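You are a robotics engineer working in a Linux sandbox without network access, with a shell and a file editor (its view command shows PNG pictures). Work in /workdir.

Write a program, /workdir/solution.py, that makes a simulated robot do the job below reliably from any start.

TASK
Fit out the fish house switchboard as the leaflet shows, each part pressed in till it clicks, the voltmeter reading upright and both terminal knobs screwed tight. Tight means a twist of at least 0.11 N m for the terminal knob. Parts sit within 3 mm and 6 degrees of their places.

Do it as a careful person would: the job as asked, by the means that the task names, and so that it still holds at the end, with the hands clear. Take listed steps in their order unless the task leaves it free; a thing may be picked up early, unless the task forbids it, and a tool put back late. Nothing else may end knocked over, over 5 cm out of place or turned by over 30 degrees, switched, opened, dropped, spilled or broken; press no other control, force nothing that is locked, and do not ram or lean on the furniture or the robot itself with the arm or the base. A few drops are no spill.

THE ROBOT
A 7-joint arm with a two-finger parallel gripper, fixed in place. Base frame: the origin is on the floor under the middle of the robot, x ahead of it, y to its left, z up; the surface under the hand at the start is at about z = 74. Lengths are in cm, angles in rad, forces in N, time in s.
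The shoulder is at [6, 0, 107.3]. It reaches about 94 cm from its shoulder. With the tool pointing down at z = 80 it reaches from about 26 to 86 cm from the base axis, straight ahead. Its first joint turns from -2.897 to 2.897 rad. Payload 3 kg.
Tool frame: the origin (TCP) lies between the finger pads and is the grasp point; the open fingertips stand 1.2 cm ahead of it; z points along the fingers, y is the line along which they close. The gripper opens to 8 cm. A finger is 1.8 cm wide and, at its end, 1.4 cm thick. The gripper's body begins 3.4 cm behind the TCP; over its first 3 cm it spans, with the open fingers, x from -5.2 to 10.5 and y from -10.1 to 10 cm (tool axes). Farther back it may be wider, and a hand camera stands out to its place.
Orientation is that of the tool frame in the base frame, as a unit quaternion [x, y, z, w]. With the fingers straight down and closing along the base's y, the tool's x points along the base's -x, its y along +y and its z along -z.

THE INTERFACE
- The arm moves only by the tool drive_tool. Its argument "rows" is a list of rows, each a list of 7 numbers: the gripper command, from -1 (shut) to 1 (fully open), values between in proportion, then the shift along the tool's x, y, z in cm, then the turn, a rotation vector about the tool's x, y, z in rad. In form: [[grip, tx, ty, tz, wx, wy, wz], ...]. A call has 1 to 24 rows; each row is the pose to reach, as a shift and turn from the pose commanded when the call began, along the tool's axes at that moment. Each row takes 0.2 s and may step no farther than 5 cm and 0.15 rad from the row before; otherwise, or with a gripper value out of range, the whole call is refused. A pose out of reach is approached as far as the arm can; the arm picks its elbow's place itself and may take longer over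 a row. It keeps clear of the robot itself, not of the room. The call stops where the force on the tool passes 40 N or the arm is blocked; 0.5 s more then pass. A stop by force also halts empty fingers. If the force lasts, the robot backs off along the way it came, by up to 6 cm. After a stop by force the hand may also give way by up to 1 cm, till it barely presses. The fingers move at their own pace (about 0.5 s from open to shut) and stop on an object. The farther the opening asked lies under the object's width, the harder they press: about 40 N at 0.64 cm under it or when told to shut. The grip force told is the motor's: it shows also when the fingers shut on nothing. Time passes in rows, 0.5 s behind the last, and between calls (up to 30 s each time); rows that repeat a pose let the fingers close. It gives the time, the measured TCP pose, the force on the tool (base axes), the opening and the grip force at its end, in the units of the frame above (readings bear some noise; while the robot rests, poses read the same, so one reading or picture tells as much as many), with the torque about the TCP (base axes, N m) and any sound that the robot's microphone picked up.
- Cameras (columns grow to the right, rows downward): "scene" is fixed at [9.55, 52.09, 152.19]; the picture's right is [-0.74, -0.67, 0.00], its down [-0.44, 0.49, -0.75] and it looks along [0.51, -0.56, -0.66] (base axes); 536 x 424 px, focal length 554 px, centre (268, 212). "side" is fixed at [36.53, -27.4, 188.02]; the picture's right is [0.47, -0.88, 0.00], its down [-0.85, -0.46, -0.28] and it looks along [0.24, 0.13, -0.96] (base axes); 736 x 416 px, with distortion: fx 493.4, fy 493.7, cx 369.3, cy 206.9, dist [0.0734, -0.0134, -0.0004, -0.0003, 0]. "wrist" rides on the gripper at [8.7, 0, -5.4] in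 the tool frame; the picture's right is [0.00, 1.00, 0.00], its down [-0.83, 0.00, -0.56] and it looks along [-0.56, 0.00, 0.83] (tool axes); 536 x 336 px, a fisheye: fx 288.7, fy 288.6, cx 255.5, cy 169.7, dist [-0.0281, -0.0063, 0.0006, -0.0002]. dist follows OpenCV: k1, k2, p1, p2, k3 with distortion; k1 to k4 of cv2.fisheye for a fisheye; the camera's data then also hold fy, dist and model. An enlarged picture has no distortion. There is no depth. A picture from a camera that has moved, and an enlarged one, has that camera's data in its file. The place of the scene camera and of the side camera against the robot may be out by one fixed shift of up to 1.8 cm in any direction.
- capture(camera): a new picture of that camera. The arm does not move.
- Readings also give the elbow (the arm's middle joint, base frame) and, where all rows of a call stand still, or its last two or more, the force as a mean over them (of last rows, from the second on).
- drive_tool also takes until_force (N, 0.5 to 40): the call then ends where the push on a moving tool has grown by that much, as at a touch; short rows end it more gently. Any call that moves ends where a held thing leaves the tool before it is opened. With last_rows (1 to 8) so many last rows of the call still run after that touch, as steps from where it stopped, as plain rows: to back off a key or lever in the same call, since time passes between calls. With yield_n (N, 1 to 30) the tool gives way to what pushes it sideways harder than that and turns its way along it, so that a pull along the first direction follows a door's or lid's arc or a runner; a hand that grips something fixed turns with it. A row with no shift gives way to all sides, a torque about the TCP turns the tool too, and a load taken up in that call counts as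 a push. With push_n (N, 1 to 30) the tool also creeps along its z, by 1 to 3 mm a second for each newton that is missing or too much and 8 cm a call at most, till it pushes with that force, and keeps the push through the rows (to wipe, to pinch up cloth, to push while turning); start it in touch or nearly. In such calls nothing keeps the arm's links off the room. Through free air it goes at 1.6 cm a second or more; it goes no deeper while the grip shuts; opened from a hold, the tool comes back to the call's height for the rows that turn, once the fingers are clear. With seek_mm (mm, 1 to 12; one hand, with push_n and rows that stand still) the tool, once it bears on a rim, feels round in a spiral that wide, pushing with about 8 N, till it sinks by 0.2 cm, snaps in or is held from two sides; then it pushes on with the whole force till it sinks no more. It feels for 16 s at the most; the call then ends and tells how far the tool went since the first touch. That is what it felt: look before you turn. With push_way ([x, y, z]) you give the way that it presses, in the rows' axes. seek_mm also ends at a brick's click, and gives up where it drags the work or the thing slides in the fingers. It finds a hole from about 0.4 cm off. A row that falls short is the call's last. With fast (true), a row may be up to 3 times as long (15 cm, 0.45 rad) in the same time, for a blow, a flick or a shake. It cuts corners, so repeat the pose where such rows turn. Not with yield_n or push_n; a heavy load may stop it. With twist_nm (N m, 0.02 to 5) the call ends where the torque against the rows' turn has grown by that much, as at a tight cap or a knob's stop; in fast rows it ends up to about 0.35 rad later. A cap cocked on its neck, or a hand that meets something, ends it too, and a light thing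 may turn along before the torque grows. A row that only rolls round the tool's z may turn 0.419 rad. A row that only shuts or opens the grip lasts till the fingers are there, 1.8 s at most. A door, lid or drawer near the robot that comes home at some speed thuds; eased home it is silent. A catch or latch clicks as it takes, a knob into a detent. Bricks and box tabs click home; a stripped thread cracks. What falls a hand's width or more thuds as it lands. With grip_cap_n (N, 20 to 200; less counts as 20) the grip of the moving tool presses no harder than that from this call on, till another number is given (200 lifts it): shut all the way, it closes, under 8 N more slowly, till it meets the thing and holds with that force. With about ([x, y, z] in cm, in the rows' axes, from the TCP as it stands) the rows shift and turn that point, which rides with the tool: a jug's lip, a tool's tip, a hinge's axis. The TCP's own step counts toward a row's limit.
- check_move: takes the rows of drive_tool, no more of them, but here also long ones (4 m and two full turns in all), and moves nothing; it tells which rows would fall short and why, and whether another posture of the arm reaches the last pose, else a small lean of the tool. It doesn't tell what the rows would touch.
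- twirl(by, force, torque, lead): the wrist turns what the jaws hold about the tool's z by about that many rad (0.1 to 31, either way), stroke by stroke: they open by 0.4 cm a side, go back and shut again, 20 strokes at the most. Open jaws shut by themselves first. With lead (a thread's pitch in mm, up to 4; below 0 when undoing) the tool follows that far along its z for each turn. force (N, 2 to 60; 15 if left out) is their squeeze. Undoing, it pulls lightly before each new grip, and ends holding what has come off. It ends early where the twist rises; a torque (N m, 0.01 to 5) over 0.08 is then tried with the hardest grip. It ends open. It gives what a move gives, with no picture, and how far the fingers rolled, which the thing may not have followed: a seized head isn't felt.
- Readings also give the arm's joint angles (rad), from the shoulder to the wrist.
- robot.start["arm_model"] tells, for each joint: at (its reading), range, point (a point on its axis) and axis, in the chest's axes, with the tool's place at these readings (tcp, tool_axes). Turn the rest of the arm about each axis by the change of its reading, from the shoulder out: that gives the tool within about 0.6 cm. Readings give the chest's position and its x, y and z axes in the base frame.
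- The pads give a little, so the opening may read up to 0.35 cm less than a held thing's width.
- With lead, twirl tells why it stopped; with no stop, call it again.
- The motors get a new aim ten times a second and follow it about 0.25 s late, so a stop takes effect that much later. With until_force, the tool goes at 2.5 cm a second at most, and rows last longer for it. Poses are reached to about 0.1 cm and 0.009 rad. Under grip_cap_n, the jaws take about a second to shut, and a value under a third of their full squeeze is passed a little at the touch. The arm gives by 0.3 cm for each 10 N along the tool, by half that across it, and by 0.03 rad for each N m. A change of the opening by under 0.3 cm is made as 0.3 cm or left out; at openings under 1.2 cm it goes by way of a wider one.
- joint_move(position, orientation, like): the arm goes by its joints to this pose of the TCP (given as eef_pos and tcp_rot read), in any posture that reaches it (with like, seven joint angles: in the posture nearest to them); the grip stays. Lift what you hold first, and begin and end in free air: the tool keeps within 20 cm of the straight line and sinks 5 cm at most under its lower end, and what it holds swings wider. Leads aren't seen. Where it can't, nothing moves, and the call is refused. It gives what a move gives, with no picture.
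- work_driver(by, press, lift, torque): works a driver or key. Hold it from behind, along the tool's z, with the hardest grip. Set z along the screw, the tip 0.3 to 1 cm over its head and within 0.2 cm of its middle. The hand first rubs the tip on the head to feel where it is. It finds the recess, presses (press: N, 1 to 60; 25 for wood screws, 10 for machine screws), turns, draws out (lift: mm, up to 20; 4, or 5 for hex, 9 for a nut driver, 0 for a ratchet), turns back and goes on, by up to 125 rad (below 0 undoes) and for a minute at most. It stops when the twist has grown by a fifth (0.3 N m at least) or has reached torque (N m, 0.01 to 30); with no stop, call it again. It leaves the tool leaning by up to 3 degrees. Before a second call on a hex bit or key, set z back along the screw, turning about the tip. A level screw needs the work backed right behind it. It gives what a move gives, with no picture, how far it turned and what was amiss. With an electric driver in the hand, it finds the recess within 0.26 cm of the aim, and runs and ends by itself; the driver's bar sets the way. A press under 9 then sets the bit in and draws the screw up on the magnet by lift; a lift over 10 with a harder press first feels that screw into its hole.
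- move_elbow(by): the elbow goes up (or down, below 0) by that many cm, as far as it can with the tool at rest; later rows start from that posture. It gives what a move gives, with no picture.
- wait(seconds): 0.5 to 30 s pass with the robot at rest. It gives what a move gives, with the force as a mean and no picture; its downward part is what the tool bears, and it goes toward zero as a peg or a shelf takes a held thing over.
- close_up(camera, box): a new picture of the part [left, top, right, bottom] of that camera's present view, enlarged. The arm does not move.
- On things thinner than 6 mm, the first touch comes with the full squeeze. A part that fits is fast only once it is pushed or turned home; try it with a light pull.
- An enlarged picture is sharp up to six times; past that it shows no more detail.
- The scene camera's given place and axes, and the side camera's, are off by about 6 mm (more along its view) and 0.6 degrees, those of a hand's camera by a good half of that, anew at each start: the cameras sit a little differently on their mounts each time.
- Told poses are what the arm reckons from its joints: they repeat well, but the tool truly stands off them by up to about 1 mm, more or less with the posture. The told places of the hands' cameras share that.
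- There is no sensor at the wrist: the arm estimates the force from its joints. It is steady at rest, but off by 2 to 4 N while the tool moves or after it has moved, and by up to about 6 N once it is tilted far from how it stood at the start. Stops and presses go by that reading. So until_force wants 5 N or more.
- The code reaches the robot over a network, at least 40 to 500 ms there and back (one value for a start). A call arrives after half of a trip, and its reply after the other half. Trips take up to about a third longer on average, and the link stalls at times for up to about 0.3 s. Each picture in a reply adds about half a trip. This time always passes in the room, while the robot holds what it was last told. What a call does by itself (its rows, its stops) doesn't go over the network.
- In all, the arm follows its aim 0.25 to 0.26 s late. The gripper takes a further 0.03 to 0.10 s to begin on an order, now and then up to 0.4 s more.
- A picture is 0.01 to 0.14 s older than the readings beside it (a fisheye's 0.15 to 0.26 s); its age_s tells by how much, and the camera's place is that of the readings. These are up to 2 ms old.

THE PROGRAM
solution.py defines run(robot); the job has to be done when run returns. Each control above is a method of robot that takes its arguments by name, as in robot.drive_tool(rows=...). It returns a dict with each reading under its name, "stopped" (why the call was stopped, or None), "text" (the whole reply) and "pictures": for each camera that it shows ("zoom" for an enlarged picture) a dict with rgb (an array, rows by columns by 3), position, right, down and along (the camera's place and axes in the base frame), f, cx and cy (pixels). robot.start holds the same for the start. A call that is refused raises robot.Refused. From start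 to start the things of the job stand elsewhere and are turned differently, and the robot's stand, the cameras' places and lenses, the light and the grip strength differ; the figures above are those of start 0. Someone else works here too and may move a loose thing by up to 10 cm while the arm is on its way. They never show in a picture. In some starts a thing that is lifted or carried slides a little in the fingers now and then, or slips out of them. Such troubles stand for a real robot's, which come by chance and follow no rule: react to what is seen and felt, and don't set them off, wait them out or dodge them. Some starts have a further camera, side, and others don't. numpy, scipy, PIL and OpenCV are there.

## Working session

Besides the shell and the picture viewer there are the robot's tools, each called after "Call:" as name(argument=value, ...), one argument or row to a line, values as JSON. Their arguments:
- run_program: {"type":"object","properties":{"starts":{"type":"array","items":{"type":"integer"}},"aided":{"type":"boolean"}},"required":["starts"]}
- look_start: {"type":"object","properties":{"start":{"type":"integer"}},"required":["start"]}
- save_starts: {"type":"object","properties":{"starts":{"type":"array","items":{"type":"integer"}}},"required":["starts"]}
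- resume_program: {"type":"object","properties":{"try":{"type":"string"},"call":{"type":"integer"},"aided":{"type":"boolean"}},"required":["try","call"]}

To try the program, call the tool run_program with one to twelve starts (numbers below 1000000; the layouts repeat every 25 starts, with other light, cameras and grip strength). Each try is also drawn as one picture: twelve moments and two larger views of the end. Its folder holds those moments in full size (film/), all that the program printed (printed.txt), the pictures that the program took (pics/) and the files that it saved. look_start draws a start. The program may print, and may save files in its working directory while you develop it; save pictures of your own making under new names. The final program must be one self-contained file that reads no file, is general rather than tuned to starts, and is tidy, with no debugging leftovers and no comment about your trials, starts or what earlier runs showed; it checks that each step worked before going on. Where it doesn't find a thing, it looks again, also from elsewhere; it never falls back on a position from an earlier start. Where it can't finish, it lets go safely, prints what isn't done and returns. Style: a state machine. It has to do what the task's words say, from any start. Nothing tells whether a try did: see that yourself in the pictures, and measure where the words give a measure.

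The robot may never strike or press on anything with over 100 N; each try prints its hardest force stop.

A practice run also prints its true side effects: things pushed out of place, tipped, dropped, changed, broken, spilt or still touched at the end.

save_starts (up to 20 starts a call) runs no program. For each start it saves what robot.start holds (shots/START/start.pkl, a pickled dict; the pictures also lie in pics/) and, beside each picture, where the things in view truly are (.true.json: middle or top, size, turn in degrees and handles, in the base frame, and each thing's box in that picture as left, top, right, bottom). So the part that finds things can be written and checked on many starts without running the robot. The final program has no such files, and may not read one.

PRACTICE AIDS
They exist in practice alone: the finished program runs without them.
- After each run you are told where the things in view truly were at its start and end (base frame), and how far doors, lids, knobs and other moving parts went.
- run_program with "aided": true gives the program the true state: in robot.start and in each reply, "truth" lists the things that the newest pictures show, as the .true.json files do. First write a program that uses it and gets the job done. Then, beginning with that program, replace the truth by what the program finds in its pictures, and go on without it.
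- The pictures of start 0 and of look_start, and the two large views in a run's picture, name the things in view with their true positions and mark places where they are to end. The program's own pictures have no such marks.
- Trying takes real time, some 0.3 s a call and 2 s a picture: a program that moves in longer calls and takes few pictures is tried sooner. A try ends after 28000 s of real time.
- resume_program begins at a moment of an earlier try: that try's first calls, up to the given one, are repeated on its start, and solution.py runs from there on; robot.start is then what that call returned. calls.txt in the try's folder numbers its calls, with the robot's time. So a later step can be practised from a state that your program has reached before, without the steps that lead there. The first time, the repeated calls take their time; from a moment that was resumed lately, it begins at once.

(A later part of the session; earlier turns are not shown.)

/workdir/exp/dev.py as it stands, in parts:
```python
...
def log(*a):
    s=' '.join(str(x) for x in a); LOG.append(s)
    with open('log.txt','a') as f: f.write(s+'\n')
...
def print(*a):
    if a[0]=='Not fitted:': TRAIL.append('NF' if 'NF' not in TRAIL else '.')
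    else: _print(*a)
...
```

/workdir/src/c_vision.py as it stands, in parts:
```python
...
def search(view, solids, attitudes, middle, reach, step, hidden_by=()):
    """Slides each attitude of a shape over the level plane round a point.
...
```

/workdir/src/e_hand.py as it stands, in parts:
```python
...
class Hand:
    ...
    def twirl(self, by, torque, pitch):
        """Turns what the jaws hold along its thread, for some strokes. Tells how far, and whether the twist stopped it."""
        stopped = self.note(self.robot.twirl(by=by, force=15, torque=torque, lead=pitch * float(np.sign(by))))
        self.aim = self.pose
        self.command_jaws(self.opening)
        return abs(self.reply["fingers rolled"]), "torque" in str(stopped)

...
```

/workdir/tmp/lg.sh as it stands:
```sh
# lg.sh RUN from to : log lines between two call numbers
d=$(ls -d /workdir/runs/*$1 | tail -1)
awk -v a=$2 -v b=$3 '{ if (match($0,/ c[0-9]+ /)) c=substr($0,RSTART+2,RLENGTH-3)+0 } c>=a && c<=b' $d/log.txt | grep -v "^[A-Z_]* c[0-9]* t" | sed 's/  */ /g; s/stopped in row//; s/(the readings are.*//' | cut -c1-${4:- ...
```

```bash
cd /workdir; sh tmp/lg.sh 036_start52 70 122 200; grep -n "twirl" runs/036_start52/calls.txt | head -8; cat exp/dev.py | head -80
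```

```text
 c70 twirl [75.2 11.03 81.01] (18.85, False) {'ft_torque': [0.02, -0.07, 0.08], 'fingers rolled': 18.85, 'strokes': 7}
 c71 twirl [75.2 11.01 81. ] (0.733, True) {'ft_torque': [-0.01, 0.14, 0.1], 'fingers rolled': 0.733, 'strokes': 2}
 c72 t240 rows 5 at [75.2 11.05 80.96] err [ 0. 0.04 -0.04] 0.2 F [-1.3 -1.5 -0.8] w 3.12 
 c73 t241 rows 1 at [75.24 11.04 81.01] err [0.04 0.03 0.01] 0.2 F [ 0. -1.1 -0.8] w 1.87 
 c74 t243 rows 15 at [75.24 11.07 81.01] err [0.04 0.06 0.01] 22.1 F [-1. -0.7 -0.9] w 1.87 STOP  7: the torque grew by the amount asked; the commanded pose is now the measured one
 c75 t244 rows 1 at [75.24 11.07 81.01] err [0. 0. 0.] 0.6 F [-0.6 -0.8 -1. ] w 3.28 
 c76 t245 rows 1 at [75.22 11.06 84.32] err [-0.02 -0.01 0.02] 0.5 F [ 0.6 -0.8 -1.4] w 3.28 
 >> 1 black knob [ 63.54 -22.61 74.92] sl0 y-16 -> board [75.18 6.07 79.03] tilt 0 width 2.0
 c77 t247 swing at [ 63.48 -22.8 80.49] err [-0.06 -0.19 0.07] q [-0.4 0.6 0. 1.9 0. 0.6 -1.4] dq 0.01 w 3.28 
 c79 look v33 [ 63.54 -22.61 74.92] 2.842022727080283
 look_again black knob [ 63.54 -22.61 74.92] sl0 y-16 -> black knob [ 63.58 -22.6 74.91] sl0 y-15 0.92
 c80 t249 rows 1 at [ 63.53 -22.63 80.45] err [-0.05 -0.03 0.03] 0.2 F [-0.8 -1.3 -1.2] w 3.28 
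 c81 t251 rows 5u at [ 63.57 -22.62 75.7 ] err [-0.01 -0.02 -0.01] 0.2 F [ 0. -0.2 0.5] w 3.28 
 c82 t252 rows 1 at [ 63.55 -22.62 75.69] err [-0.03 -0.02 -0.02] 0.2 F [-0.1 -0.1 0.4] w 1.91 
 c83 t253 rows 2 at [ 63.5 -22.61 81.54] err [-0.08 -0.01 -0.03] 0.2 F [-0.8 -1.7 -0.2] w 1.91 
 c84 t254 swing at [ 64.32 -21.53 81.67] err [-0.05 0.03 0.02] q [-0.4 0.6 0. 1.9 -0. 0.6 -1.4] dq 0.02 w 1.91 
 c86 t257 rows 1 at [ 67.62 -13.16 82.21] err [0. 0. 0.] 0.0 F [ 0.2 -0.3 -0.7] w 8.0 
 DROP c86 black knob [ 67.62 -13.16 82.21] board [31.04 -1.33 3.98] 
 c87 t258 swing at [68.78 -7.65 95.7 ] err [-0.02 -0.03 0.06] q [-0. 0.4 -0. 1.8 -0.5 1.1 -1.1] dq 0.01 w 8.0 
 c89 look v34
 c90 look v35 [59.93 -9.13 75.81] 9
 rack fit [-0.1 -0.02 -0. ] -0.01 0.39 len 65 [59.82 -9.15 75.81]
 c91 look v36 [ 63.72 -12.82 75.02] 3
 recognise at [ 63.72 -12.82 75.02] -> None
 c92 look v37 [ 65.94 -10.16 75.02] 3
 recognise at [ 65.94 -10.16 75.02] -> black knob [ 66. -10.23 74.92] sl0 y1
 >> 1 black knob [ 66. -10.23 74.92] sl0 y1 -> board [75.18 6.07 79.03] tilt 0 width 2.0
 c93 t267 rows 1 at [68.79 -7.61 95.61] err [-0.01 0.01 -0.03] 0.1 F [-1. -0.4 -0.5] w 3.28 
 c94 t269 swing at [ 66. -10.21 80.46] err [-0. 0.02 0.04] q [-0.2 0.6 -0. 2. 0. 0.6 -0.2] dq 0.01 w 3.28 
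 c96 look v38 [ 66. -10.23 74.92] 2.842022727080283
 recognise at [ 66. -10.23 74.92] -> black knob [ 66.18 -10.22 74.92] sl0 y-0
 look_again black knob [ 66. -10.23 74.92] sl0 y1 -> black knob [ 66.18 -10.22 74.92] sl0 y-0 0.47
 c97 t272 rows 1 at [ 66.19 -10.2 80.46] err [0.01 0.02 0.04] 0.2 F [-0.8 -0.9 -0.8] w 3.28 
 c98 t274 rows 5u at [ 66.2 -10.2 75.77] err [0.02 0.02 0.05] 0.2 F [0.3 0. 0.6] w 3.28 
 c99 t275 rows 1 at [ 66.19 -10.2 75.78] err [0.01 0.02 0.06] 0.2 F [0.3 0.1 0.7] w 1.91 
 c100 t276 rows 2 at [ 66.17 -10.19 81.63] err [-0.01 0.03 -0.03] 0.3 F [-0.2 -0.1 -1.2] w 1.91 
 c101 t277 rows 1 at [ 66.19 -10.2 83.62] err [ 0.01 0.02 -0.04] 0.2 F [-0.7 -0.4 -2.7] w 1.91 
 c102 t279 swing at [75.13 5.89 83.71] err [-0.06 -0.17 0.02] q [ 0.1 0.7 0. 1.6 -0. 0.8 0.1] dq 0.02 w 1.91 
 c104 look v39 [75.19 6.07 81.43] 3.342022727080283
 in hand [-0.07 -0.03 0.04] [ 0.02 0.62 -0.03] 0.93
 board fit [-0.01 -0.03 -0.01] 0.01 0.90 len 25 [68.99 17.85 78.21]
 c105 t282 rows 7 at [75.12 5.94 81.49] err [ 0.02 -0.13 0.27] 0.3 F [-1.5 -0.3 5.4] w 1.91 
 c106 t283 rows 2 at [75.15 5.94 81.49] err [ 0.08 -0.12 0.65] 0.5 F [-1.5 0.1 11.5] w 1.91 M [-0.2 0.22 0.1 ] 
 probe -> True [ 0.05 -0.13 0.67]
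 c107 t284 rows 1 at [75.09 5.93 81.49] err [ 0.02 -0.13 0.15] 0.4 F [0.5 0.2 4.5] w 1.91 
 c108 twirl [75.01 5.92 81.21] (5.236, False) {'ft_torque': [0.11, 0.33, 0.14], 'fingers rolled': 5.236, 'strokes': 3}
 c109 twirl [75.01 5.92 81.21] (0.0, False) {'ft_torque': [0.14, 0.31, 0.11], 'fingers rolled': 0.0, 'strokes': 0}
 c110 twirl [75.01 5.92 81.21] (0.0, False) {'ft_torque': [0.11, 0.33, 0.13], 'fingers rolled': 0.0, 'strokes': 0}
 c111 twirl [75.01 5.92 81.21] (0.0, False) {'ft_torque': [0.1, 0.33, 0.13], 'fingers rolled': 0.0, 'strokes': 0}
 c112 twirl [75.01 5.92 81.21] (0.0, False) {'ft_torque': [0.15, 0.33, 0.13], 'fingers rolled': 0.0, 'strokes': 0}
 c113 twirl [75.01 5.92 81.21] (0.0, False) {'ft_torque': [0.12, 0.32, 0.13], 'fingers rolled': 0.0, 'strokes': 0}
 c114 twirl [75.01 5.92 81.21] (0.0, False) {'ft_torque': [0.12, 0.33, 0.15], 'fingers rolled': 0.0, 'strokes': 0}
 c115 twirl [75.01 5.92 81.21] (0.0, False) {'ft_torque': [0.12, 0.32, 0.14], 'fingers rolled': 0.0, 'strokes': 0}
 c116 t331 rows 1 at [75.01 5.92 81.21] err [0. 0. 0.] 0.0 F [-0.7 -0.7 0.2] w 3.31 
 c117 t332 rows 1 at [75.02 5.87 84.46] err [ 0.01 -0.05 -0.04] 0.0 F [ 0.2 -0.3 -1.7] w 3.31 
 >> 1 black knob [75.18 6.07 80.5 ] sl0 y-0 -> board [75.18 6.07 79.03] tilt -0 width 2.0
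 c118 t334 swing at [75.11 6.13 83.81] err [-0.07 0.06 0. ] q [ 0.1 0.7 -0. 1.6 0. 0.8 -1. ] dq 0.01 w 3.31 
 c120 look v40 [75.18 6.07 80.5 ] 2.842022727080283
 recognise at [75.18 6.07 80.5 ] -> None
 look_again black knob [75.18 6.07 80.5 ] sl0 y-0 -> None 0.19
 c121 t337 rows 1 at [75.21 6.07 83.8 ] err [ 0.03 0. -0.01] 0.2 F [-1.7 -1.9 0.4] w 8.0 
 c122 t339 swing at [77.61 11.13 95.65] err [ 0.03 -0.07 0.01] q [ 0.2 0.9 -0. 1. -0.3 1.5 -0.8] dq 0.01 w 8.0 
69:69 148.1 s twirl
70:70 216.9 s twirl
71:71 238.6 s twirl
108:108 315.6 s twirl
109:109 317.7 s twirl
110:110 319.8 s twirl
111:111 321.8 s twirl
112:112 323.9 s twirl


# ================= dev harness =================
import pickle, time, io, traceback, os
np.set_printoptions(precision=2,suppress=True,linewidth=200)
LOG=[]; DEV={'calls':0,'pics':0,'views':[],'t':0}
def log(*a):
    s=' '.join(str(x) for x in a); LOG.append(s)
    with open('log.txt','a') as f: f.write(s+'\n')
class Pk(pickle.Pickler):
    def persistent_id(s,o):
        if isinstance(o,Kind): return ('kind',KINDS.index(o))
        if isinstance(o,Spy): return ('robot',0)
        if isinstance(o,type) and globals().get(o.__name__) is o and o.__module__==Job.__module__: return ('cls',o.__name__)
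def unpk(path,robot):
    class U(pickle.Unpickler):
        def persistent_load(s,p): return KINDS[p[1]] if p[0]=='kind' else robot if p[0]=='robot' else globals()[p[1]]
    return U(open(path,'rb')).load()
class Spy:
    def __init__(s,r): s.r=r; s.start=r.start; s.Refused=r.Refused
    def __getattr__(s,n):
        def call(**k):
            try: r=getattr(s.r,n)(**k)
            except s.r.Refused as e: log('   REFUSED',n,e,str(k)[:300]); raise
            DEV['calls']+=1; DEV['t']=r.get('time_s',DEV['t'])
            if 'truth' in r: DEV['truth']=r['truth']
            if n=='drive_tool': DEV['last']='%d%s'%(len(k['rows']),'u' if 'until_force' in k else '')
            return r
        return call
def wrap(cls,name,after):
    old=getattr(cls,name) if cls else globals()[name]
    def new(*a,**k):
        out=old(*a,**k); after(out,*a,**k); return out
    if cls: setattr(cls,name,new)
    else: globals()[name]=new
_drive=Hand.drive
def drive(h,path,**o):
    path=list(path); out=_drive(h,path,**o); r=h.reply
    log('   c%d t%.0f rows %s'%(DEV['calls'],r['time_s'],DEV.get('last')),'at',h.pose[:3,3],'err',h.pose[:3,3]-path[-1][:3,3],'%.1f'%np.degrees(np.linalg.norm(as_six(inverse(path[-1])@h.pose)[3:])),'F',h.force,'w',h.opening,*(['M',np.array(r['ft_torque'])] if h.force[2]>8 else []),r.get('heard',''),'STOP '+out if out else '')
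    return out
Hand.drive=drive
def _look(v,h,*a,**k):
    DEV['views'].append((DEV['calls'],None,v.f,v.centre,v.told,v.opening,h.lens.seating,h.lens.gains)); v.n=DEV['pics']; DEV['pics']+=1
    log('   c%d look v%d'%(DEV['calls'],v.n),*a)
wrap(Hand,'look',_look)
wrap(Hand,'twirl',lambda o,h,*a: log('   c%d twirl'%DEV['calls'],h.pose[:3,3],o,{k:v for k,v in h.reply.items() if k in('fingers rolled','strokes','heard','ft_torque')}))
def pdesc(p): return None if p is None else '%s %s sl%.0f y%.0f'%(p.kind.name,p.middle,p.slant,heading(p.pose[:3,2] if 20<p.slant<160 else p.pose[:3,0]))
wrap(None,'recognise',lambda o,v,room,m,*a: log('    recognise at',m,'->',pdesc(o)))
wrap(None,'calibrate',lambda o,l,room,*a: log('    cal',as_six(l.seating)*[1,1,1,57,57,57],room.board[:3,3],round(heading(room.board[:3,0]),2),round(o,2)))
wrap(None,'find_leaflet',lambda o,v,room: log('    leaflet',None if o is None else ((inverse(room.board)@o)[:3,3],round(heading((inverse(room.board)@o)[:3,0]),1))))
def _settle(o,v,k,g,*a): DEV['settle']=o[1]
wrap(None,'settle',_settle)
wrap(Scout,'look_again',lambda o,s,p: log('    look_again',pdesc(p),'->',pdesc(o),'%.2f'%DEV['settle']))
wrap(None,'seen_in_hand',lambda o,v,k,h: log('    in hand',apply(o[0],k.middle)-apply(h,k.middle),np.degrees(as_six(o[0]@inverse(h))[3:]),'%.2f'%o[1]))
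def _refine(o,solids,views,g,*a,**k):
    if solids is BOARD or solids is RACK: log('    %s fit'%('board' if solids is BOARD else 'rack'),o[1].values[:3],'%.2f'%np.degrees(o[1].values[5]),'%.2f len %.0f'%(o[1].support,o[1].length),o[0][:3,3])
wrap(None,'refine',_refine)
wrap(Pilot,'route',lambda o,p,g,*a: o is None and log('    NO ROUTE to',g[:3,3]))
def _probe(o,j,tool,offs): log('    probe ->',o,(inverse(j.transfer.goal)[:3,:3]@(j.hand.pose-tool)[:3,3]))
wrap(Job,'probe',_probe)
def _swing(o,h,t,q,*a): log('   c%d t%.0f swing'%(DEV['calls'],h.reply['time_s']),'at',h.pose[:3,3],'err',h.pose[:3,3]-t[:3,3],'q',h.joints.round(1),'dq %.2f'%np.abs(q-h.joints).max(),'w',h.opening,h.reply.get('heard',''),h.reply['stopped'] or '')
wrap(Hand,'swing_to',_swing)
def _press(o,j): log('    press ->',o.name)
wrap(Job,'press',_press)
TRAIL=[]
class Stop(Exception): pass
def spy_state(st):
    name=st.name.lower(); old=getattr(Job,name)
    def new(j):
        if st in (State.CHOOSE,State.SURVEY) or st in SAVE_AT:
            r=j.hand.reply; j.hand.reply={k:v for k,v in r.items() if k!='pictures'}
            with open('st_%04d_%s.pkl'%(DEV['calls'],name),'wb') as f: Pk(f).dump((j,st.name))
            pickle.dump(DEV['views'],open('views.pkl','wb'))
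        if st is State.CHOOSE and len(j.room.fitted)>=STOP_AFTER: raise Stop
        log('%s c%d t%.0f cpu%.0f'%(st.name,DEV['calls'],DEV['t'],time.process_time()))
        out=old(j)
        if st is State.CHOOSE and j.transfer and out is State.APPROACH:
            t=j.transfer; log('  >>',len(j.room.fitted),pdesc(t.part),'->',t.onto,t.goal[:3,3],'tilt %.0f'%np.degrees(np.arcsin(t.grasp.tool[2,0])),'width',t.grasp.width)
        if st is State.CHECK: TRAIL.append('[%d]'%len(j.room.fitted) if j.is_fast else 'LOOSE@%d'%DEV['calls'])
        if st is State.CARRY: TRAIL.append(j.transfer.onto[:2])
```

```bash
cd /workdir; cat > solution.py <<'E'
def run(robot):
    print(robot.start['text'])
    for i in range(2):
        r=robot.twirl(by=25,force=15,torque=0.17,lead=1.0)
        print(r['stopped']); print(r['text'][:1500])
E
sed -n 80,140p exp/dev.py
```

```text
        if st is State.CARRY: TRAIL.append(j.transfer.onto[:2])
        if out in (State.PUT_BACK,State.RECOVER,State.PRESS_ON_TOP) or (out is State.FINISH and len(j.room.fitted)<18) or (out is State.SURVEY and st not in (State.SURVEY,State.CALIBRATE)): TRAIL.append('%s>%s@%d'%(st.name,out.name,DEV['calls']))
        return out
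    setattr(Job,name,new)
SAVE_AT=(State.ALIGN,State.APPROACH,State.SCREW); STOP_AFTER=99; FIRST=0; RESUME=None
for st in State:
    if st is not State.DONE: spy_state(st)
_print=print
def print(*a):
    if a[0]=='Not fitted:': TRAIL.append('NF' if 'NF' not in TRAIL else '.')
    else: _print(*a)
def run(robot):
    spy=Spy(robot); t0=time.time()
    STEPS[:]=STEPS[FIRST:]+STEPS[:FIRST]
    try:
        if RESUME:
            job,st=unpk(RESUME,spy); DEV['calls']=int(RESUME.split('st_')[-1][:4]); job.run(State[st])
        else: Job(spy).run()
    except Stop: pass
    except Exception: print(traceback.format_exc()[-400:]); log(traceback.format_exc())
    pickle.dump(DEV['views'],open('views.pkl','wb'))
    import re
    print(re.sub(r'(?:(?:be|ra|bo) )+',lambda m:str(len(m[0])//3) ,' '.join(TRAIL)).replace('] ',']')); print('calls',DEV['calls'],'pics',DEV['pics'],'t',DEV['t'],'cpu %.0f real %.0f'%(time.process_time(),time.time()-t0))
```

Call:
resume_program(
  try="036_start52",
  call=107,
)

```text
start 52: the program ran to its end; ended at 318 s after 2 calls; force stops 0; side effects: none; picture: runs/037_start52/film.png
truly, at the start (base frame, cm): flat fuse middle [85.0, -4.1, 74.2], turned -128.0 degrees; flat fuse middle [52.7, -22.1, 74.2], turned -172.0 degrees; flat fuse middle [55.1, 3.3, 74.2], turned 25.0 degrees; flat fuse middle [48.2, 18.7, 74.2], turned -32.0 degrees; flat fuse middle [67.0, -3.7, 74.2], turned 177.0 degrees; flat fuse middle [75.9, -3.8, 74.2], turned 106.0 degrees; fuse cover middle [48.3, -9.4, 75.2], turned -145.0 degrees; cube relay middle [69.8, 44.3, 75.4], turned -81.0 degrees; cube relay middle [52.2, 58.1, 75.4], turned 179.0 degrees; rocker switch middle [82.8, 27.7, 75.2], turned -97.0 degrees; rocker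 switch middle [58.3, 51.2, 75.2], turned -42.0 degrees; rocker switch middle [63.0, 38.1, 75.2], turned -162.0 degrees; voltmeter middle [78.7, 44.1, 75.8], turned -150.0 degrees; usb charger middle [47.4, 49.7, 75.8], turned 56.0 degrees; power outlet middle [53.6, 24.7, 75.8], turned 39.0 degrees; dome lamp middle [72.3, 59.6, 75.7], turned -11.0 degrees
truly, at the end (base frame, cm): flat fuse middle [85.0, -4.1, 74.2], turned -128.0 degrees; flat fuse middle [52.7, -22.1, 74.2], turned -172.0 degrees; flat fuse middle [55.1, 3.3, 74.2], turned 25.0 degrees; flat fuse middle [48.2, 18.7, 74.2], turned -32.0 degrees; flat fuse middle [67.0, -3.7, 74.2], turned 177.0 degrees; flat fuse middle [75.9, -3.8, 74.2], turned 106.0 degrees; fuse cover middle [48.3, -9.4, 75.2], turned -145.0 degrees; cube relay middle [69.8, 44.3, 75.4], turned -81.0 degrees; cube relay middle [52.2, 58.1, 75.4], turned 179.0 degrees; rocker switch middle [82.8, 27.7, 75.2], turned -97.0 degrees; rocker switch middle [58.3, 51.2, 75.2], turned -42.0 degrees; rocker switch middle [63.0, 38.1, 75.2], turned -162.0 degrees; voltmeter middle [78.7, 44.1, 75.8], turned -150.0 degrees; usb charger middle [47.4, 49.7, 75.8], turned 56.0 degrees; power outlet middle [53.6, 24.7, 75.8], turned 39.0 degrees; dome lamp middle [72.3, 59.6, 75.7], turned -11.0 degrees
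time_s: 284.2
eef_pos: [75.1, 5.92, 81.45]
tcp_rot: [0.003, 1.0, 0.003, 0.008]
ft_force: [0.5, 0.2, 4.5]
ft_torque: [-0.22, 0.2, 0.11]
gripper_width: 1.91
finger_force: 43.6
joint angles: [0.068, 0.768, 0.019, 1.618, -0.012, 0.74, 0.096]
elbow: [33.79, 2.11, 124.3]
joints allow a turn about the tool's z of: [2.443, -4.189]
chest position: [-0.02, -0.01, 107.29]
chest axes: [[1.0, 0.0, 0.0001], [0.0, 1.0, 0.0], [-0.0001, 0.0, 1.0]]
the grip shut on nothing
time_s: 315.4
eef_pos: [75.03, 5.92, 81.27]
tcp_rot: [-0.497, 0.868, -0.002, 0.006]
ft_force: [0.4, -0.5, 0.4]
mean force: [0.43, -0.44, 0.43]
ft_torque: [-0.06, 0.29, 0.13]
gripper_width: 0.04
finger_force: 0.0
joint angles: [-0.096, 0.785, 0.211, 1.613, -0.213, 0.756, -0.833]
elbow: [34.11, -1.01, 123.91]
chest position: [-0.01, -0.01, 107.29]
chest axes: [[1.0, 0.0, 0.0], [0.0, 1.0, 0.0], [0.0, 0.0, 1.0]]
fingers rolled: 5.236
strokes: 3
stopped: the grip shut on nothing
the jaws are shut, and hold nothing
time_s: 317.5
eef_pos: [75.03, 5.92, 81.27]
tcp_rot: [-0.497, 0.868, -0.002, 0.006]
ft_force: [0.5, -0.4, 0.4]
mean force: [0.44, -0.43, 0.42]
ft_torque: [-0.06, 0.28, 0.14]
gripper_width: 0.04
finger_force: 0.0
joint angles: [-0.096, 0.785, 0.211, 1.613, -0.213, 0.756, -0.833]
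elbow: [34.11, -1.01, 123.91]
chest position: [-0.01, -0.01, 107.29]
chest axes: [[1.0, 0.0, 0.0], [0.0, 1.0, 0.0], [0.0, 0.0, 1.0]]
fingers rolled: 0.0
strokes: 0
stopped: the jaws are shut, and hold nothing
```

```bash
cd /workdir; cat > tmp/knobstat.py <<'E'
import glob,re,sys
for d in sorted(sum((glob.glob('/workdir/runs/%s_start*'%r) for r in sys.argv[1:]),[])):
    try: L=open(d+'/log.txt').read().split('\n')
    except: continue
    for i,l in enumerate(L):
        if l.startswith('SCREW'):
            back=L[max(0,i-40):i]
            ih=[x for x in back if 'in hand' in x][-1].strip(); pr=[x for x in back if 'probe' in x][-1].strip()
            bf=[x for x in back if 'board fit' in x][-1].strip()[9:32]
            n=0
            for x in back[::-1]:
                if 'board fit' in x: break
                n+='rows' in x
            tw=[]
            for x in L[i+1:i+14]:
                m=re.search(r'twirl .*?\((.*?), (\w)',x)
                if m: tw.append('%.0f%s'%(float(m[1]),m[2]))
            print(d[-11:],re.sub(' +',' ',' '.join([ih[8:],bf,pr[13:],'n%d'%n,' '.join(tw[:3])])))
E
python tmp/knobstat.py 035 036; grep -n "knob" src/b_models.py
```

```text
035_start26 [-0.07 -0.03 0.09] [ 0.01 0.15 -0.28] 1.00 [ 0.05 -0.05 -0.01] -0 [-0.03 -0.01 0.57] n1 21F 16T 0T
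035_start34 [-0.08 0. 0.05] [0. 0.27 0.04] 1.00 [ 0. -0.03 0. ] 0. [ 0.03 -0. 0.6 ] n1 18F 19F 0T
035_start34 [-0.08 0. 0.05] [ 0. 0.23 -0.63] 1.00 [ 0.02 -0.03 0.01] 0. [ 0.04 -0.03 0.57] n1 19F 18T 0T
035_start36 [-0.07 -0.04 0.01] [ 0.02 -0.16 -0.45] 1.00 [ 0.03 -0.04 0.01] -0 [0. 0.04 0.6 ] n1 18F 19F 1T
035_start36 [-0.06 -0.03 0.02] [ 0.02 0.21 -0.82] 1.00 [ 0.06 -0. 0.01] -0 [-0.03 -0.05 0.61] n1 19F 18T 1T
035_start37 [-0.04 -0.01 0.03] [ 0.02 -0.19 -0.66] 1.00 [ 0. -0.05 0. ] -0 [0.04 0.04 0.61] n1 18F 19F 1T
035_start37 [-0.06 -0.01 0.01] [ 0.01 0.33 -0.27] 0.99 [ 0.04 -0.04 0.01] -0 [0.01 0.02 0.63] n1 20F 18T 0T
035_start40 [-0.03 -0.01 0.07] [ 0.01 -0.29 -0.15] 1.00 [-0.02 -0.03 -0.01] -0 [0.07 0. 0.57] n1 18F 19F 1T
035_start40 [-0.08 -0.01 0.05] [ 0. 0.09 -0.48] 1.00 [ 0.04 -0.03 -0.01] -0 [-0.04 -0.05 0.6 ] n1 20F 18T 0T
035_start42 [-0.02 0. 0.04] [ 0.01 -0.04 -0.68] 1.00 [ 0. 0. -0.] 0.01 0.8 [0.04 0. 0.61] n1 18F 19F 1T
035_start42 [-0.04 0.01 0.03] [-0. 0.02 0.45] 0.96 [-0. -0.01 0.01] -0 [-0.01 -0.02 0.58] n1 20F 17T 0T
035_start43 [-0.12 -0.01 0.03] [ 0.01 -0.14 0.02] 1.00 [-0. -0.02 -0. ] -0 [0.06 0.05 0.59] n1 18F 19F 0T
035_start43 [-0.13 -0.01 0.02] [ 0. -0.12 -0.3 ] 1.00 [ 0. -0.01 -0.01] -0 [0.03 0.03 0.62] n1 18F 19F 1T
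035_start44 [-0. -0.03 0.04] [ 0.01 -0.01 -0.6 ] 0.98 [-0. -0.04 -0.01] 0. [0.05 0.03 0.58] n1 18F 19F 1T
035_start44 [-0.04 -0.04 0.06] [ 0.02 -0.08 -0.27] 0.97 [-0.03 -0.04 -0.03] 0. [0.03 0.06 0.59] n1 18F 19F 1T
035_start45 [-0.05 -0.01 0.07] [0. 0.12 0.39] 1.00 [ 0.03 -0. -0.02] -0 [-0.01 -0. 0.68] n2 21F 18T 0T
035_start45 [-0.06 -0.01 0.06] [ 0.01 -0.11 -0. ] 1.00 [-0.01 -0.01 -0.02] -0 [-0.01 0.02 0.58] n1 18F 19F 1T
035_start47 [-0. -0.05 0.07] [ 0.02 -0.17 -0.73] 1.00 [ 0.07 0. -0.02] 0. [-0.06 0.04 0.57] n1 21F 16T 0T
035_start47 [-0.02 -0.04 0.07] [ 0.02 -0.05 -0.27] 1.00 [ 0.01 -0.03 -0.03] 0. [ 0.06 -0.08 0.67] n2 19F 18T 0T
035_start48 [-0.13 -0.02 0.01] [ 0. 0.14 -0.2 ] 0.97 [-0.01 -0.02 -0.02] 0. [0.01 0.03 0.63] n1 21F 17T 0T
035_start48 [-0.09 -0. 0.05] [ 0. 0.06 -0.25] 1.00 [-0.05 -0.03 -0.03] 0. [-0.15 -0.05 0.67] n2 19F 19F 2T
035_start49 [-0.01 -0.03 0.04] [ 0.02 0.22 -0.54] 1.00 [0. 0.03 0.01] 0.00 [-0. 0.05 0.58] n1 21F 16T 0T
035_start49 [-0.09 -0.03 0.08] [ 0.01 -0.07 -0.66] 0.99 [ 0.05 -0. -0.01] -0 [0.05 0.01 0.56] n1 19F 19F 0T
036_start50 [-0.02 0.01 0.02] [-0.01 -0.1 0.03] 1.00 [-0.04 0.03 0. ] 0. [0.02 0.04 0.61] n1 18F 19F 3T
036_start50 [-0.02 0.01 0. ] [-0.01 0.04 -0.04] 1.00 [-0.04 0. -0.02] 0. [0.01 0.04 0.61] n1 19F 18T 8T
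036_start51 [-0. -0.01 0.05] [ 0.01 -0.3 0.19] 0.99 [-0.05 -0. -0.02] 0. [ 0.08 -0.05 0.57] n1 18F 19F 1T
036_start51 [-0.08 -0.01 0.04] [0. 0.48 0.04] 0.88 [ 0. -0.03 -0.04] 0. [ 0.07 -0.01 0.67] n2 17F 0F 0F
036_start51 [-0.03 -0.01 0.05] [ 0. -0.2 -0.08] 1.00 [-0.01 -0.02 -0.02] 0. [ 0.01 -0.05 0.56] n1 20F 18T 0T
036_start52 [-0.06 -0.03 0.1 ] [ 0.02 0. -0.35] 0.99 [-0.03 -0.02 -0.02] 0. [0.04 0. 0.58] n1 18F 19F 1T
036_start52 [-0.07 -0.03 0.04] [ 0.02 0.62 -0.03] 0.93 [-0.01 -0.03 -0.01] 0. [ 0.05 -0.13 0.67] n2 5F 0F 0F
036_start52 [-0.09 -0.02 0.06] [0.01 0.9 0.13] 0.90 [-0. -0.03 -0.02] -0 [ 0.07 -0.07 0.67] n2 3F 0F 0F
036_start52 [-0.05 -0.02 0.04] [0.01 0.32 0.28] 0.84 [ 0.05 -0.01 0.01] -0 [-0. -0.06 0.62] n1 5F 0F 0F
036_start52 [-0.05 -0.03 0.07] [ 0.02 -0.08 -0.7 ] 1.00 [-0.01 -0.03 0.01] 0. [ 0.03 -0.08 0.54] n1 17F 19F 2T
036_start53 [-0.05 -0.05 0.06] [ 0.03 0.18 -0.5 ] 0.99 [-0. -0.07 -0.02] -0 [ 0.05 -0.05 0.56] n1 18F 19F 0T
036_start53 [-0.03 -0.03 0.04] [ 0.01 0.17 -0.09] 0.86 [ 0. -0.03 -0.02] -0 [ 0.04 -0.01 0.57] n1 19F 18T 0T
036_start54 [-0. -0.03 0.07] [ 0.01 -0.14 -0.16] 1.00 [-0. 0.04 -0.02] 0. [-0.03 0.01 0.57] n1 17F 19F 2T
036_start54 [-0.02 -0.03 0.05] [ 0.01 -0.26 -0.12] 1.00 [-0.04 -0.01 -0.01] 0. [0.05 0.03 0.56] n1 18F 19F 2T
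036_start55 [-0. -0.01 0.08] [ 0. -0.22 0.12] 1.00 [ 0.02 -0.03 -0.02] 0. [-0.06 -0.09 0.57] n1 19F 18T 0T
036_start55 [-0.08 -0.01 0.03] [ 0.01 0.72 -0.07] 0.95 [-0. -0.02 -0.01] 0. [ 0.04 -0.07 0.69] n2 2F 0F 0F
036_start55 [-0. -0.01 0.07] [-0.01 -0.09 0.36] 0.95 [-0. -0.05 -0.01] 0. [-0.01 0.04 0.59] n1 19F 18T 0T
036_start56 [-0.04 -0.03 0.03] [ 0.02 0.53 -0.04] 0.91 [ 0.01 -0.06 0. ] 0. [ 0.09 -0.14 0.66] n2 18F 3F 0F
036_start56 [ 0.02 -0.05 0.06] [ 0.02 -0.27 -0.39] 0.94 [ 0.07 0.01 -0. ] -0 [-0.02 -0.09 0.6 ] n1 20F 17T 0T
036_start56 [-0.07 -0.04 0.06] [ 0.03 0.11 -0.51] 0.99 [ 0. -0.06 -0.02] 0. [ 0.02 -0.05 0.57] n1 21F 17T 0T
036_start57 [-0.06 -0.04 0.03] [ 0.01 -0.07 -0.03] 0.99 [-0.01 -0. -0.01] -0 [ 0.04 -0.03 0.62] n1 18F 19F 0T
036_start57 [-0.09 -0.03 0.06] [ 0.01 0.14 -0.54] 0.99 [ 0.03 -0.01 -0.02] 0. [-0.09 -0. 0.62] n1 19F 19F 0T
036_start58 [-0.02 -0.03 0.06] [ 0.01 -0.1 -0.49] 0.99 [ 0.01 -0.03 -0.02] -0 [ 0.05 -0.03 0.59] n1 18F 19F 0T
036_start58 [-0.02 -0.03 0.03] [ 0.01 -0.37 -0.51] 0.99 [ 0.04 -0.01 -0.01] 0. [-0.07 -0.15 0.65] n1 19F 18T 0T
036_start59 [-0.06 -0.01 0.03] [0. 0.04 0.22] 1.00 [-0.01 0.02 -0. ] 0. [ 0.03 -0.03 0.61] n1 18F 19F 1T
036_start59 [-0.11 -0. 0.04] [ 0. 0.64 -0.06] 0.85 [-0.02 0.03 -0.03] -0 [ 0.01 -0.12 0.69] n2 6F 0F 0F
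91:        self.is_round = self.family in ("round", "knob")
154:def knob(colour):
157:    name = "red knob" if colour == "red" else "black knob"
158:    return Kind(name, "knob", colour, solids, all_round(0.85, 2.0), [turn(Y, 90), UPSIDE_DOWN], 0, 0.9, 0.58)
163:KNOBS = {colour: knob(colour) for colour in STUDS}
```

```bash
cd /workdir; cat src/b_models.py
```

```text
# ---------------------------------------------------------------- the things

# The board's frame lies in the middle of its top, x to the right and y up as its print reads.
BOARD_SIZE, BOARD_HEIGHT = (30.0, 19.0), 4.2
COLUMNS, ROUND_ROW, RELAY_ROW, ROCKER_ROW = (-11.5, -5.8, -0.1), 5.8, 0.0, -6.0
FUSE_BLOCK = (9.3, -3.0)
FUSE_SLOTS = [(FUSE_BLOCK[0] + dx, FUSE_BLOCK[1] + dy) for dy in (2.6, 0, -2.6) for dx in (-1.25, 1.25)]
FUSE_COLOURS = ("red", "yellow", "blue", "red", "yellow", "blue")
STUDS = {"red": (6.8, 6.2), "dark": (11.8, 6.2)}
RIM_HEIGHT, SOCKET_HEIGHT, STUD_FOOT, STUD_TOP = 0.2, 1.4, 0.8, 1.7
FOUR = [(a, b) for a in (-1, 1) for b in (-1, 1)]


def board_solids():
    solids = [box((0, 0), BOARD_SIZE, -BOARD_HEIGHT, 0, "grey")]
    solids += [box((side * 16.1, 0), (2.2, 3.0), -BOARD_HEIGHT, 0.7 - BOARD_HEIGHT, "any") for side in (-1, 1)]
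    for at in [(x, ROUND_ROW) for x in COLUMNS] + [(COLUMNS[2], RELAY_ROW)]:
        solids.append(lathe(at, [(2.0, 0), (2.0, RIM_HEIGHT)], "dark"))
    solids += [box((x, ROCKER_ROW), (2.9, 3.9), 0, RIM_HEIGHT, "dark") for x in COLUMNS]
    for x in COLUMNS[:2]:
        solids.append(box((x, RELAY_ROW), (3.4, 3.4), 0, SOCKET_HEIGHT, "slate"))
        solids += [patch((x + 0.8 * a, RELAY_ROW + 0.8 * b), (0.97, 0.38), SOCKET_HEIGHT, "recess") for a, b in FOUR]
    solids += [box(FUSE_BLOCK, (5.0, 7.8), 0, 0.38, "dark"), box(FUSE_BLOCK, (5.0, 7.8), 0.38, SOCKET_HEIGHT, "white")]
    for (x, y), colour in zip(FUSE_SLOTS, FUSE_COLOURS):
        solids.append(patch((x, y), (1.7, 0.33), SOCKET_HEIGHT, "recess"))
        solids.append(patch((x + np.sign(x - FUSE_BLOCK[0]) * 2.75, y), (1.6, 1.2), 0, colour + " print"))
    for colour, at in STUDS.items():
        solids.append(lathe(at, [(1.09, 0), (1.09, STUD_FOOT - 0.1), (0.99, STUD_FOOT)], colour))
        solids.append(patch(at, 1.2, STUD_FOOT, "brass"))
        solids.append(lathe(at, [(0.3, STUD_FOOT), (0.3, STUD_TOP)], "any", 12))
    return solids


BOARD = board_solids()

# The rack's frame lies in the middle of its top.
RACK_SIZE, RACK_HEIGHT = (12.8, 7.2), 1.8
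RACK_SLOTS = [(x, y) for y in (-1.8, 1.8) for x in (-4.2, 0, 4.2)]
RACK = ([box((0, 0), RACK_SIZE, -RACK_HEIGHT, 0, "timber")]
        + [patch(at, (1.64, 0.17), 0, "slit") for at in RACK_SLOTS])

# The leaflet's frame lies in the middle of its foot, on the bench, y pointing away from its reader.
LEAFLET_SIZE, LEAFLET_LEAN = (42.0, 30.0), 28.0
LEAFLET = [box((0, LEAFLET_SIZE[1] / 2), LEAFLET_SIZE, -0.3, 0, "paper").moved(turn(X, 90 - LEAFLET_LEAN))]
LEAFLET_FOOT = ([box((0, 6), (LEAFLET_SIZE[0], 12), -0.3, 0, "paper").moved(turn(X, 90 - LEAFLET_LEAN))]
                + [box((0, -1.5), (LEAFLET_SIZE[0] + 6, 3), -0.1, 0, "bench")]
                + [box((side * 22.5, 3), (3, 6), -0.1, 0, "bench") for side in (-1, 1)])
EASEL = [box((0, (y + 15) / 2), (LEAFLET_SIZE[0], 15 - y), 0, 1.88 * y, "any") for y in (3, 6, 9, 12)]

# The board is screwed to the middle of its bench. The walls and the shelf keep to these bounds round it.
BENCH_HALF = (68.0, 40.0)
WALLS = [box((0, 60), (400, 40), -80, 100, "any"), box((88, 0), (40, 400), -80, 100, "any"),
         box((0, 51), (400, 40), 31, 100, "any")]


@dataclass(frozen=True, eq=False)
class Grip:
    """A way to hold a part: the line along which the jaws close, the spot, the width there, and if it bears a push."""
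    axis: np.ndarray
    height: float
    width: float
    firm: bool = True


@dataclass(eq=False)
class Kind:
    """A sort of part. Its frame lies in the face that it is seated on, z pointing out of the board.

    It looks the same after a turn of `repeat` degrees. Over its seat, it begins to go in at the height
    `entry` and then sinks freely down to the height `catch`.
    """
    name: str
    family: str
    colour: str
    solids: list
    grips: list
    lying: list
    repeat: int
    entry: float
    catch: float
    points: np.ndarray = field(init=False)
    rests: list = field(init=False)

    def __post_init__(self):
        self.points = np.vstack([solid.points for solid in self.solids if not solid.is_print])
        self.middle = (self.points.min(0) + self.points.max(0)) / 2
        self.radius = np.linalg.norm(self.points - self.middle, axis=1).max()
        self.depth = -self.points[:, 2].min()
        self.top = self.points[:, 2].max()
        self.hull = [box(self.middle[:2], np.ptp(self.points, axis=0)[:2], -self.depth, self.top, "any")]
        self.is_round = self.family in ("round", "knob")
        self.rests = [self.settled(attitude) for attitude in [np.eye(4)] + self.lying]

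    def settled(self, attitude):
        """The pose in which the part, turned like that, rests on z = 0 with its middle over the origin."""
        shift = -apply(attitude, self.middle)
        shift[2] = -apply(attitude, self.points)[:, 2].min()
        return pose(shift) @ attitude


def blade(at, width, length, thickness):
    half, tip = width / 2, 0.12
    outline = [(-half, 0), (-half, tip - length), (tip - half, -length),
               (half - tip, -length), (half, tip - length), (half, 0)]
    return prism(outline, -thickness / 2, thickness / 2, "metal").moved(pose((*at, 0)) @ turn(X, 90))


def all_round(height, width):
    return [Grip(turn(Z, angle)[:3, 0], height, width) for angle in range(0, 180, 15)]


UPSIDE_DOWN = turn(X, 180)


def fuse(colour):
    solids = [box((0, 0), (1.85, 0.46), 0, 1.02, colour, 0.04), box((0, 0), (1.9, 0.5), 1.02, 1.23, colour, 0.04)]
    solids += [blade((side * 0.465, 0), 0.52, 0.65, 0.065) for side in (-1, 1)]
    return Kind(colour + " fuse", "fuse", colour, solids, [Grip(X, 1.0, 1.88, False), Grip(Y, 0.55, 0.48)],
                [turn(X, 89), turn(Y, 90), UPSIDE_DOWN], 180, 0.65, 0.38)


def relay():
    solids = [box((0, 0), (2.8, 2.8), 0, 2.5, "ivory", 0.12)]
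    solids += [blade((0.8 * a, 0.8 * b), 0.63, 1.1, 0.08) for a, b in FOUR]
    solids += [patch((0, side * 1.05), (2.5, 0.2), 2.5, "ink") for side in (-1, 1)]
    grips = [Grip(axis, height, 2.8, firm) for axis in (X, Y) for height, firm in ((1.3, True), (2.1, False))]
    return Kind("relay", "relay", "pale", solids, grips, [turn(Y, 90), turn(X, 90), UPSIDE_DOWN], 180, 1.1, 0.5)


def rocker(colour):
    solids = [box((0, 0), (2.0, 3.02), -1.98, 0, "dark", 0.17), box((0, 0), (2.44, 3.47), 0, 0.9, colour, 0.1)]
    for side in (-1, 1):
        wedge = [(0, 0.9), (side * 1.34, 0.9), (side * 1.34, 1.29), (0, 1.05)]
        solids.append(prism(wedge, -0.96, 0.96, colour).moved(turn(Z, 90) @ turn(X, 90)))
    return Kind(colour + " rocker", "rocker", colour, solids, [Grip(X, 0.5, 2.44), Grip(Y, 0.5, 3.47)],
                [turn(Y, 82.8), turn(X, 82.8), UPSIDE_DOWN], 180, 2.0, 0.7)


def round_part(name, colour, head_paint, face, repeat):
    solids = [lathe((0, 0), [(1.23, -2.6), (1.41, -2.42), (1.41, 0)], "dark"),
              lathe((0, 0), [(1.8, 0), (1.8, 0.88), (1.68, 1.0)], head_paint)] + face
    lying = [turn(Y, 81.1)] + ([UPSIDE_DOWN] if name != "lamp" else [])
    return Kind(name, "round", colour, solids, all_round(0.5, 3.6), lying, repeat, 2.6, 0.15)


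def dial():
    pivot = pose((0, -0.19, 0))
    marks = [patch((0, 0), 3.0, 1.0, "white"),
             prism([(-0.11, -1.18), (0.11, -1.18), (0.21, -0.37), (-0.21, -0.37)], 1.004, 1.008, "ink")]
    marks += [patch((0, 1.22), (0.08, 0.27), 1.004, "ink").moved(pivot @ turn(Z, a)) for a in (-61, -30, 0, 30, 61)]
    return marks + [patch((0, 0.58), (0.09, 1.16), 1.008, "red print").moved(pivot @ turn(Z, 69))]


def knob(colour):
    solids = [lathe((0, 0), [(1.0, 0), (1.0, 1.52), (0.81, 1.79)], colour), patch((0, 0), 1.0, -0.004, "brass")]
    solids[1] = solids[1].moved(pose((0, 0, -0.004)) @ UPSIDE_DOWN)
    name = "red knob" if colour == "red" else "black knob"
    return Kind(name, "knob", colour, solids, all_round(0.85, 2.0), [turn(Y, 90), UPSIDE_DOWN], 0, 0.9, 0.58)


FUSES = {colour: fuse(colour) for colour in ("red", "yellow", "blue")}
ROCKERS = {colour: rocker(colour) for colour in ("green", "blue", "red")}
KNOBS = {colour: knob(colour) for colour in STUDS}
RELAY = relay()
COVER = Kind("fuse cover", "cover", "pale",
             [box((0, 0), (5.66, 8.45), 0, 2.4, "clear", 0.05), patch((0, 0), (2.8, 1.0), 2.4, "white")],
             [Grip(X, 1.35, 5.66)], [turn(Y, 90), turn(X, 90)], 180, 0.8, 0.15)
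VOLTMETER = round_part("voltmeter", "pale", "chrome", dial(), 360)
CHARGER = round_part("USB charger", "blue", "blue",
                     [patch((0, side * 0.45), (1.27, 0.48), 1.0, "ink") for side in (-1, 1)], 180)
OUTLET = round_part("power outlet", "dark", "dark",
                    [patch((0, 0), 2.39, 1.0, "metal"), patch((0, 0), 2.08, 1.004, "dark"),
                     patch((0, 0), 0.5, 1.008, "brass")], 0)
LAMP = round_part("lamp", "orange", "orange",
                  [lathe((0, 0), [(1.5 * np.cos(a), 1.0 + 1.12 * np.sin(a)) for a in np.radians([0, 20, 40, 60, 78])],
                         "orange", 24)], 0)

# The leaflet's steps in their order: each part with its place on the board.
STEPS = ([(FUSES[colour], pose((*at, SOCKET_HEIGHT))) for at, colour in zip(FUSE_SLOTS, FUSE_COLOURS)]
         + [(COVER, pose((*FUSE_BLOCK, 0.6)))]
         + [(KNOBS[colour], pose((*at, STUD_FOOT))) for colour, at in STUDS.items()]
         + [(kind, pose((x, ROUND_ROW, RIM_HEIGHT))) for kind, x in zip((VOLTMETER, CHARGER, OUTLET), COLUMNS)]
         + [(LAMP, pose((COLUMNS[2], RELAY_ROW, RIM_HEIGHT)))]
         + [(RELAY, pose((x, RELAY_ROW, SOCKET_HEIGHT))) for x in COLUMNS[:2]]
         + [(kind, pose((x, ROCKER_ROW, RIM_HEIGHT))) for kind, x in zip(ROCKERS.values(), COLUMNS)])
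KINDS = list(dict.fromkeys(kind for kind, _ in STEPS))

# The hand, in the tool's frame.
FULL_OPENING, TIP, PAD_HALF, LONGEST_SLIDE = 8.0, 1.2, 0.9, 2.0
CAMERA_MOUNT = pose((8.66, 0, -5.32)) @ turn(Y, -34.16) @ turn(Z, 90)
HAND_BODY = [box((0, 0), (4.0, 20.2), -6.5, -3.4, "any"), box((0, 0), (6.2, 20.4), -12.0, -6.5, "any"),
             box((-4.0, 0), (2.5, 3.6), -9.8, -4.6, "any"), box((0, 0), (9.0, 9.0), -26.0, -12.0, "any"),
             box((0, 0), (2.7, 2.7), -2.6, -0.15, "any").moved(CAMERA_MOUNT),
             box((0, 0), (8.0, 1.8), -0.8, 0.8, "any").moved(pose((5.8, 0, -9.0)) @ turn(Y, -30))]


def fingers(opening, grown=0.0):
    solids = []
    for side in (-1, 1):
        for inner, outer, half, back, front in ((0, 1.45, PAD_HALF, -0.9, TIP), (0.7, 2.7, 1.05, -3.4, -0.9)):
            solids.append(box((0, side * (opening + inner + outer) / 2), np.add((2 * half, outer - inner), 2 * grown),
                              back - grown, front + grown, "any"))
    return solids
```

```bash
cd /workdir/tmp; cat pv.py; python pv.py 036_start52 33 37 38 39 40 32
```

```text
from lib import *
d=rundir(sys.argv[1]); ims=[]
for n in map(int,sys.argv[2:]):
    im=runview(d,n).raw[:,:,::-1].copy(); cv2.putText(im,str(n),(5,30),0,1,(0,255,255),2); ims.append(im)
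sheet(ims,min(4,len(ims)),380 if len(ims)>2 else 536)
```

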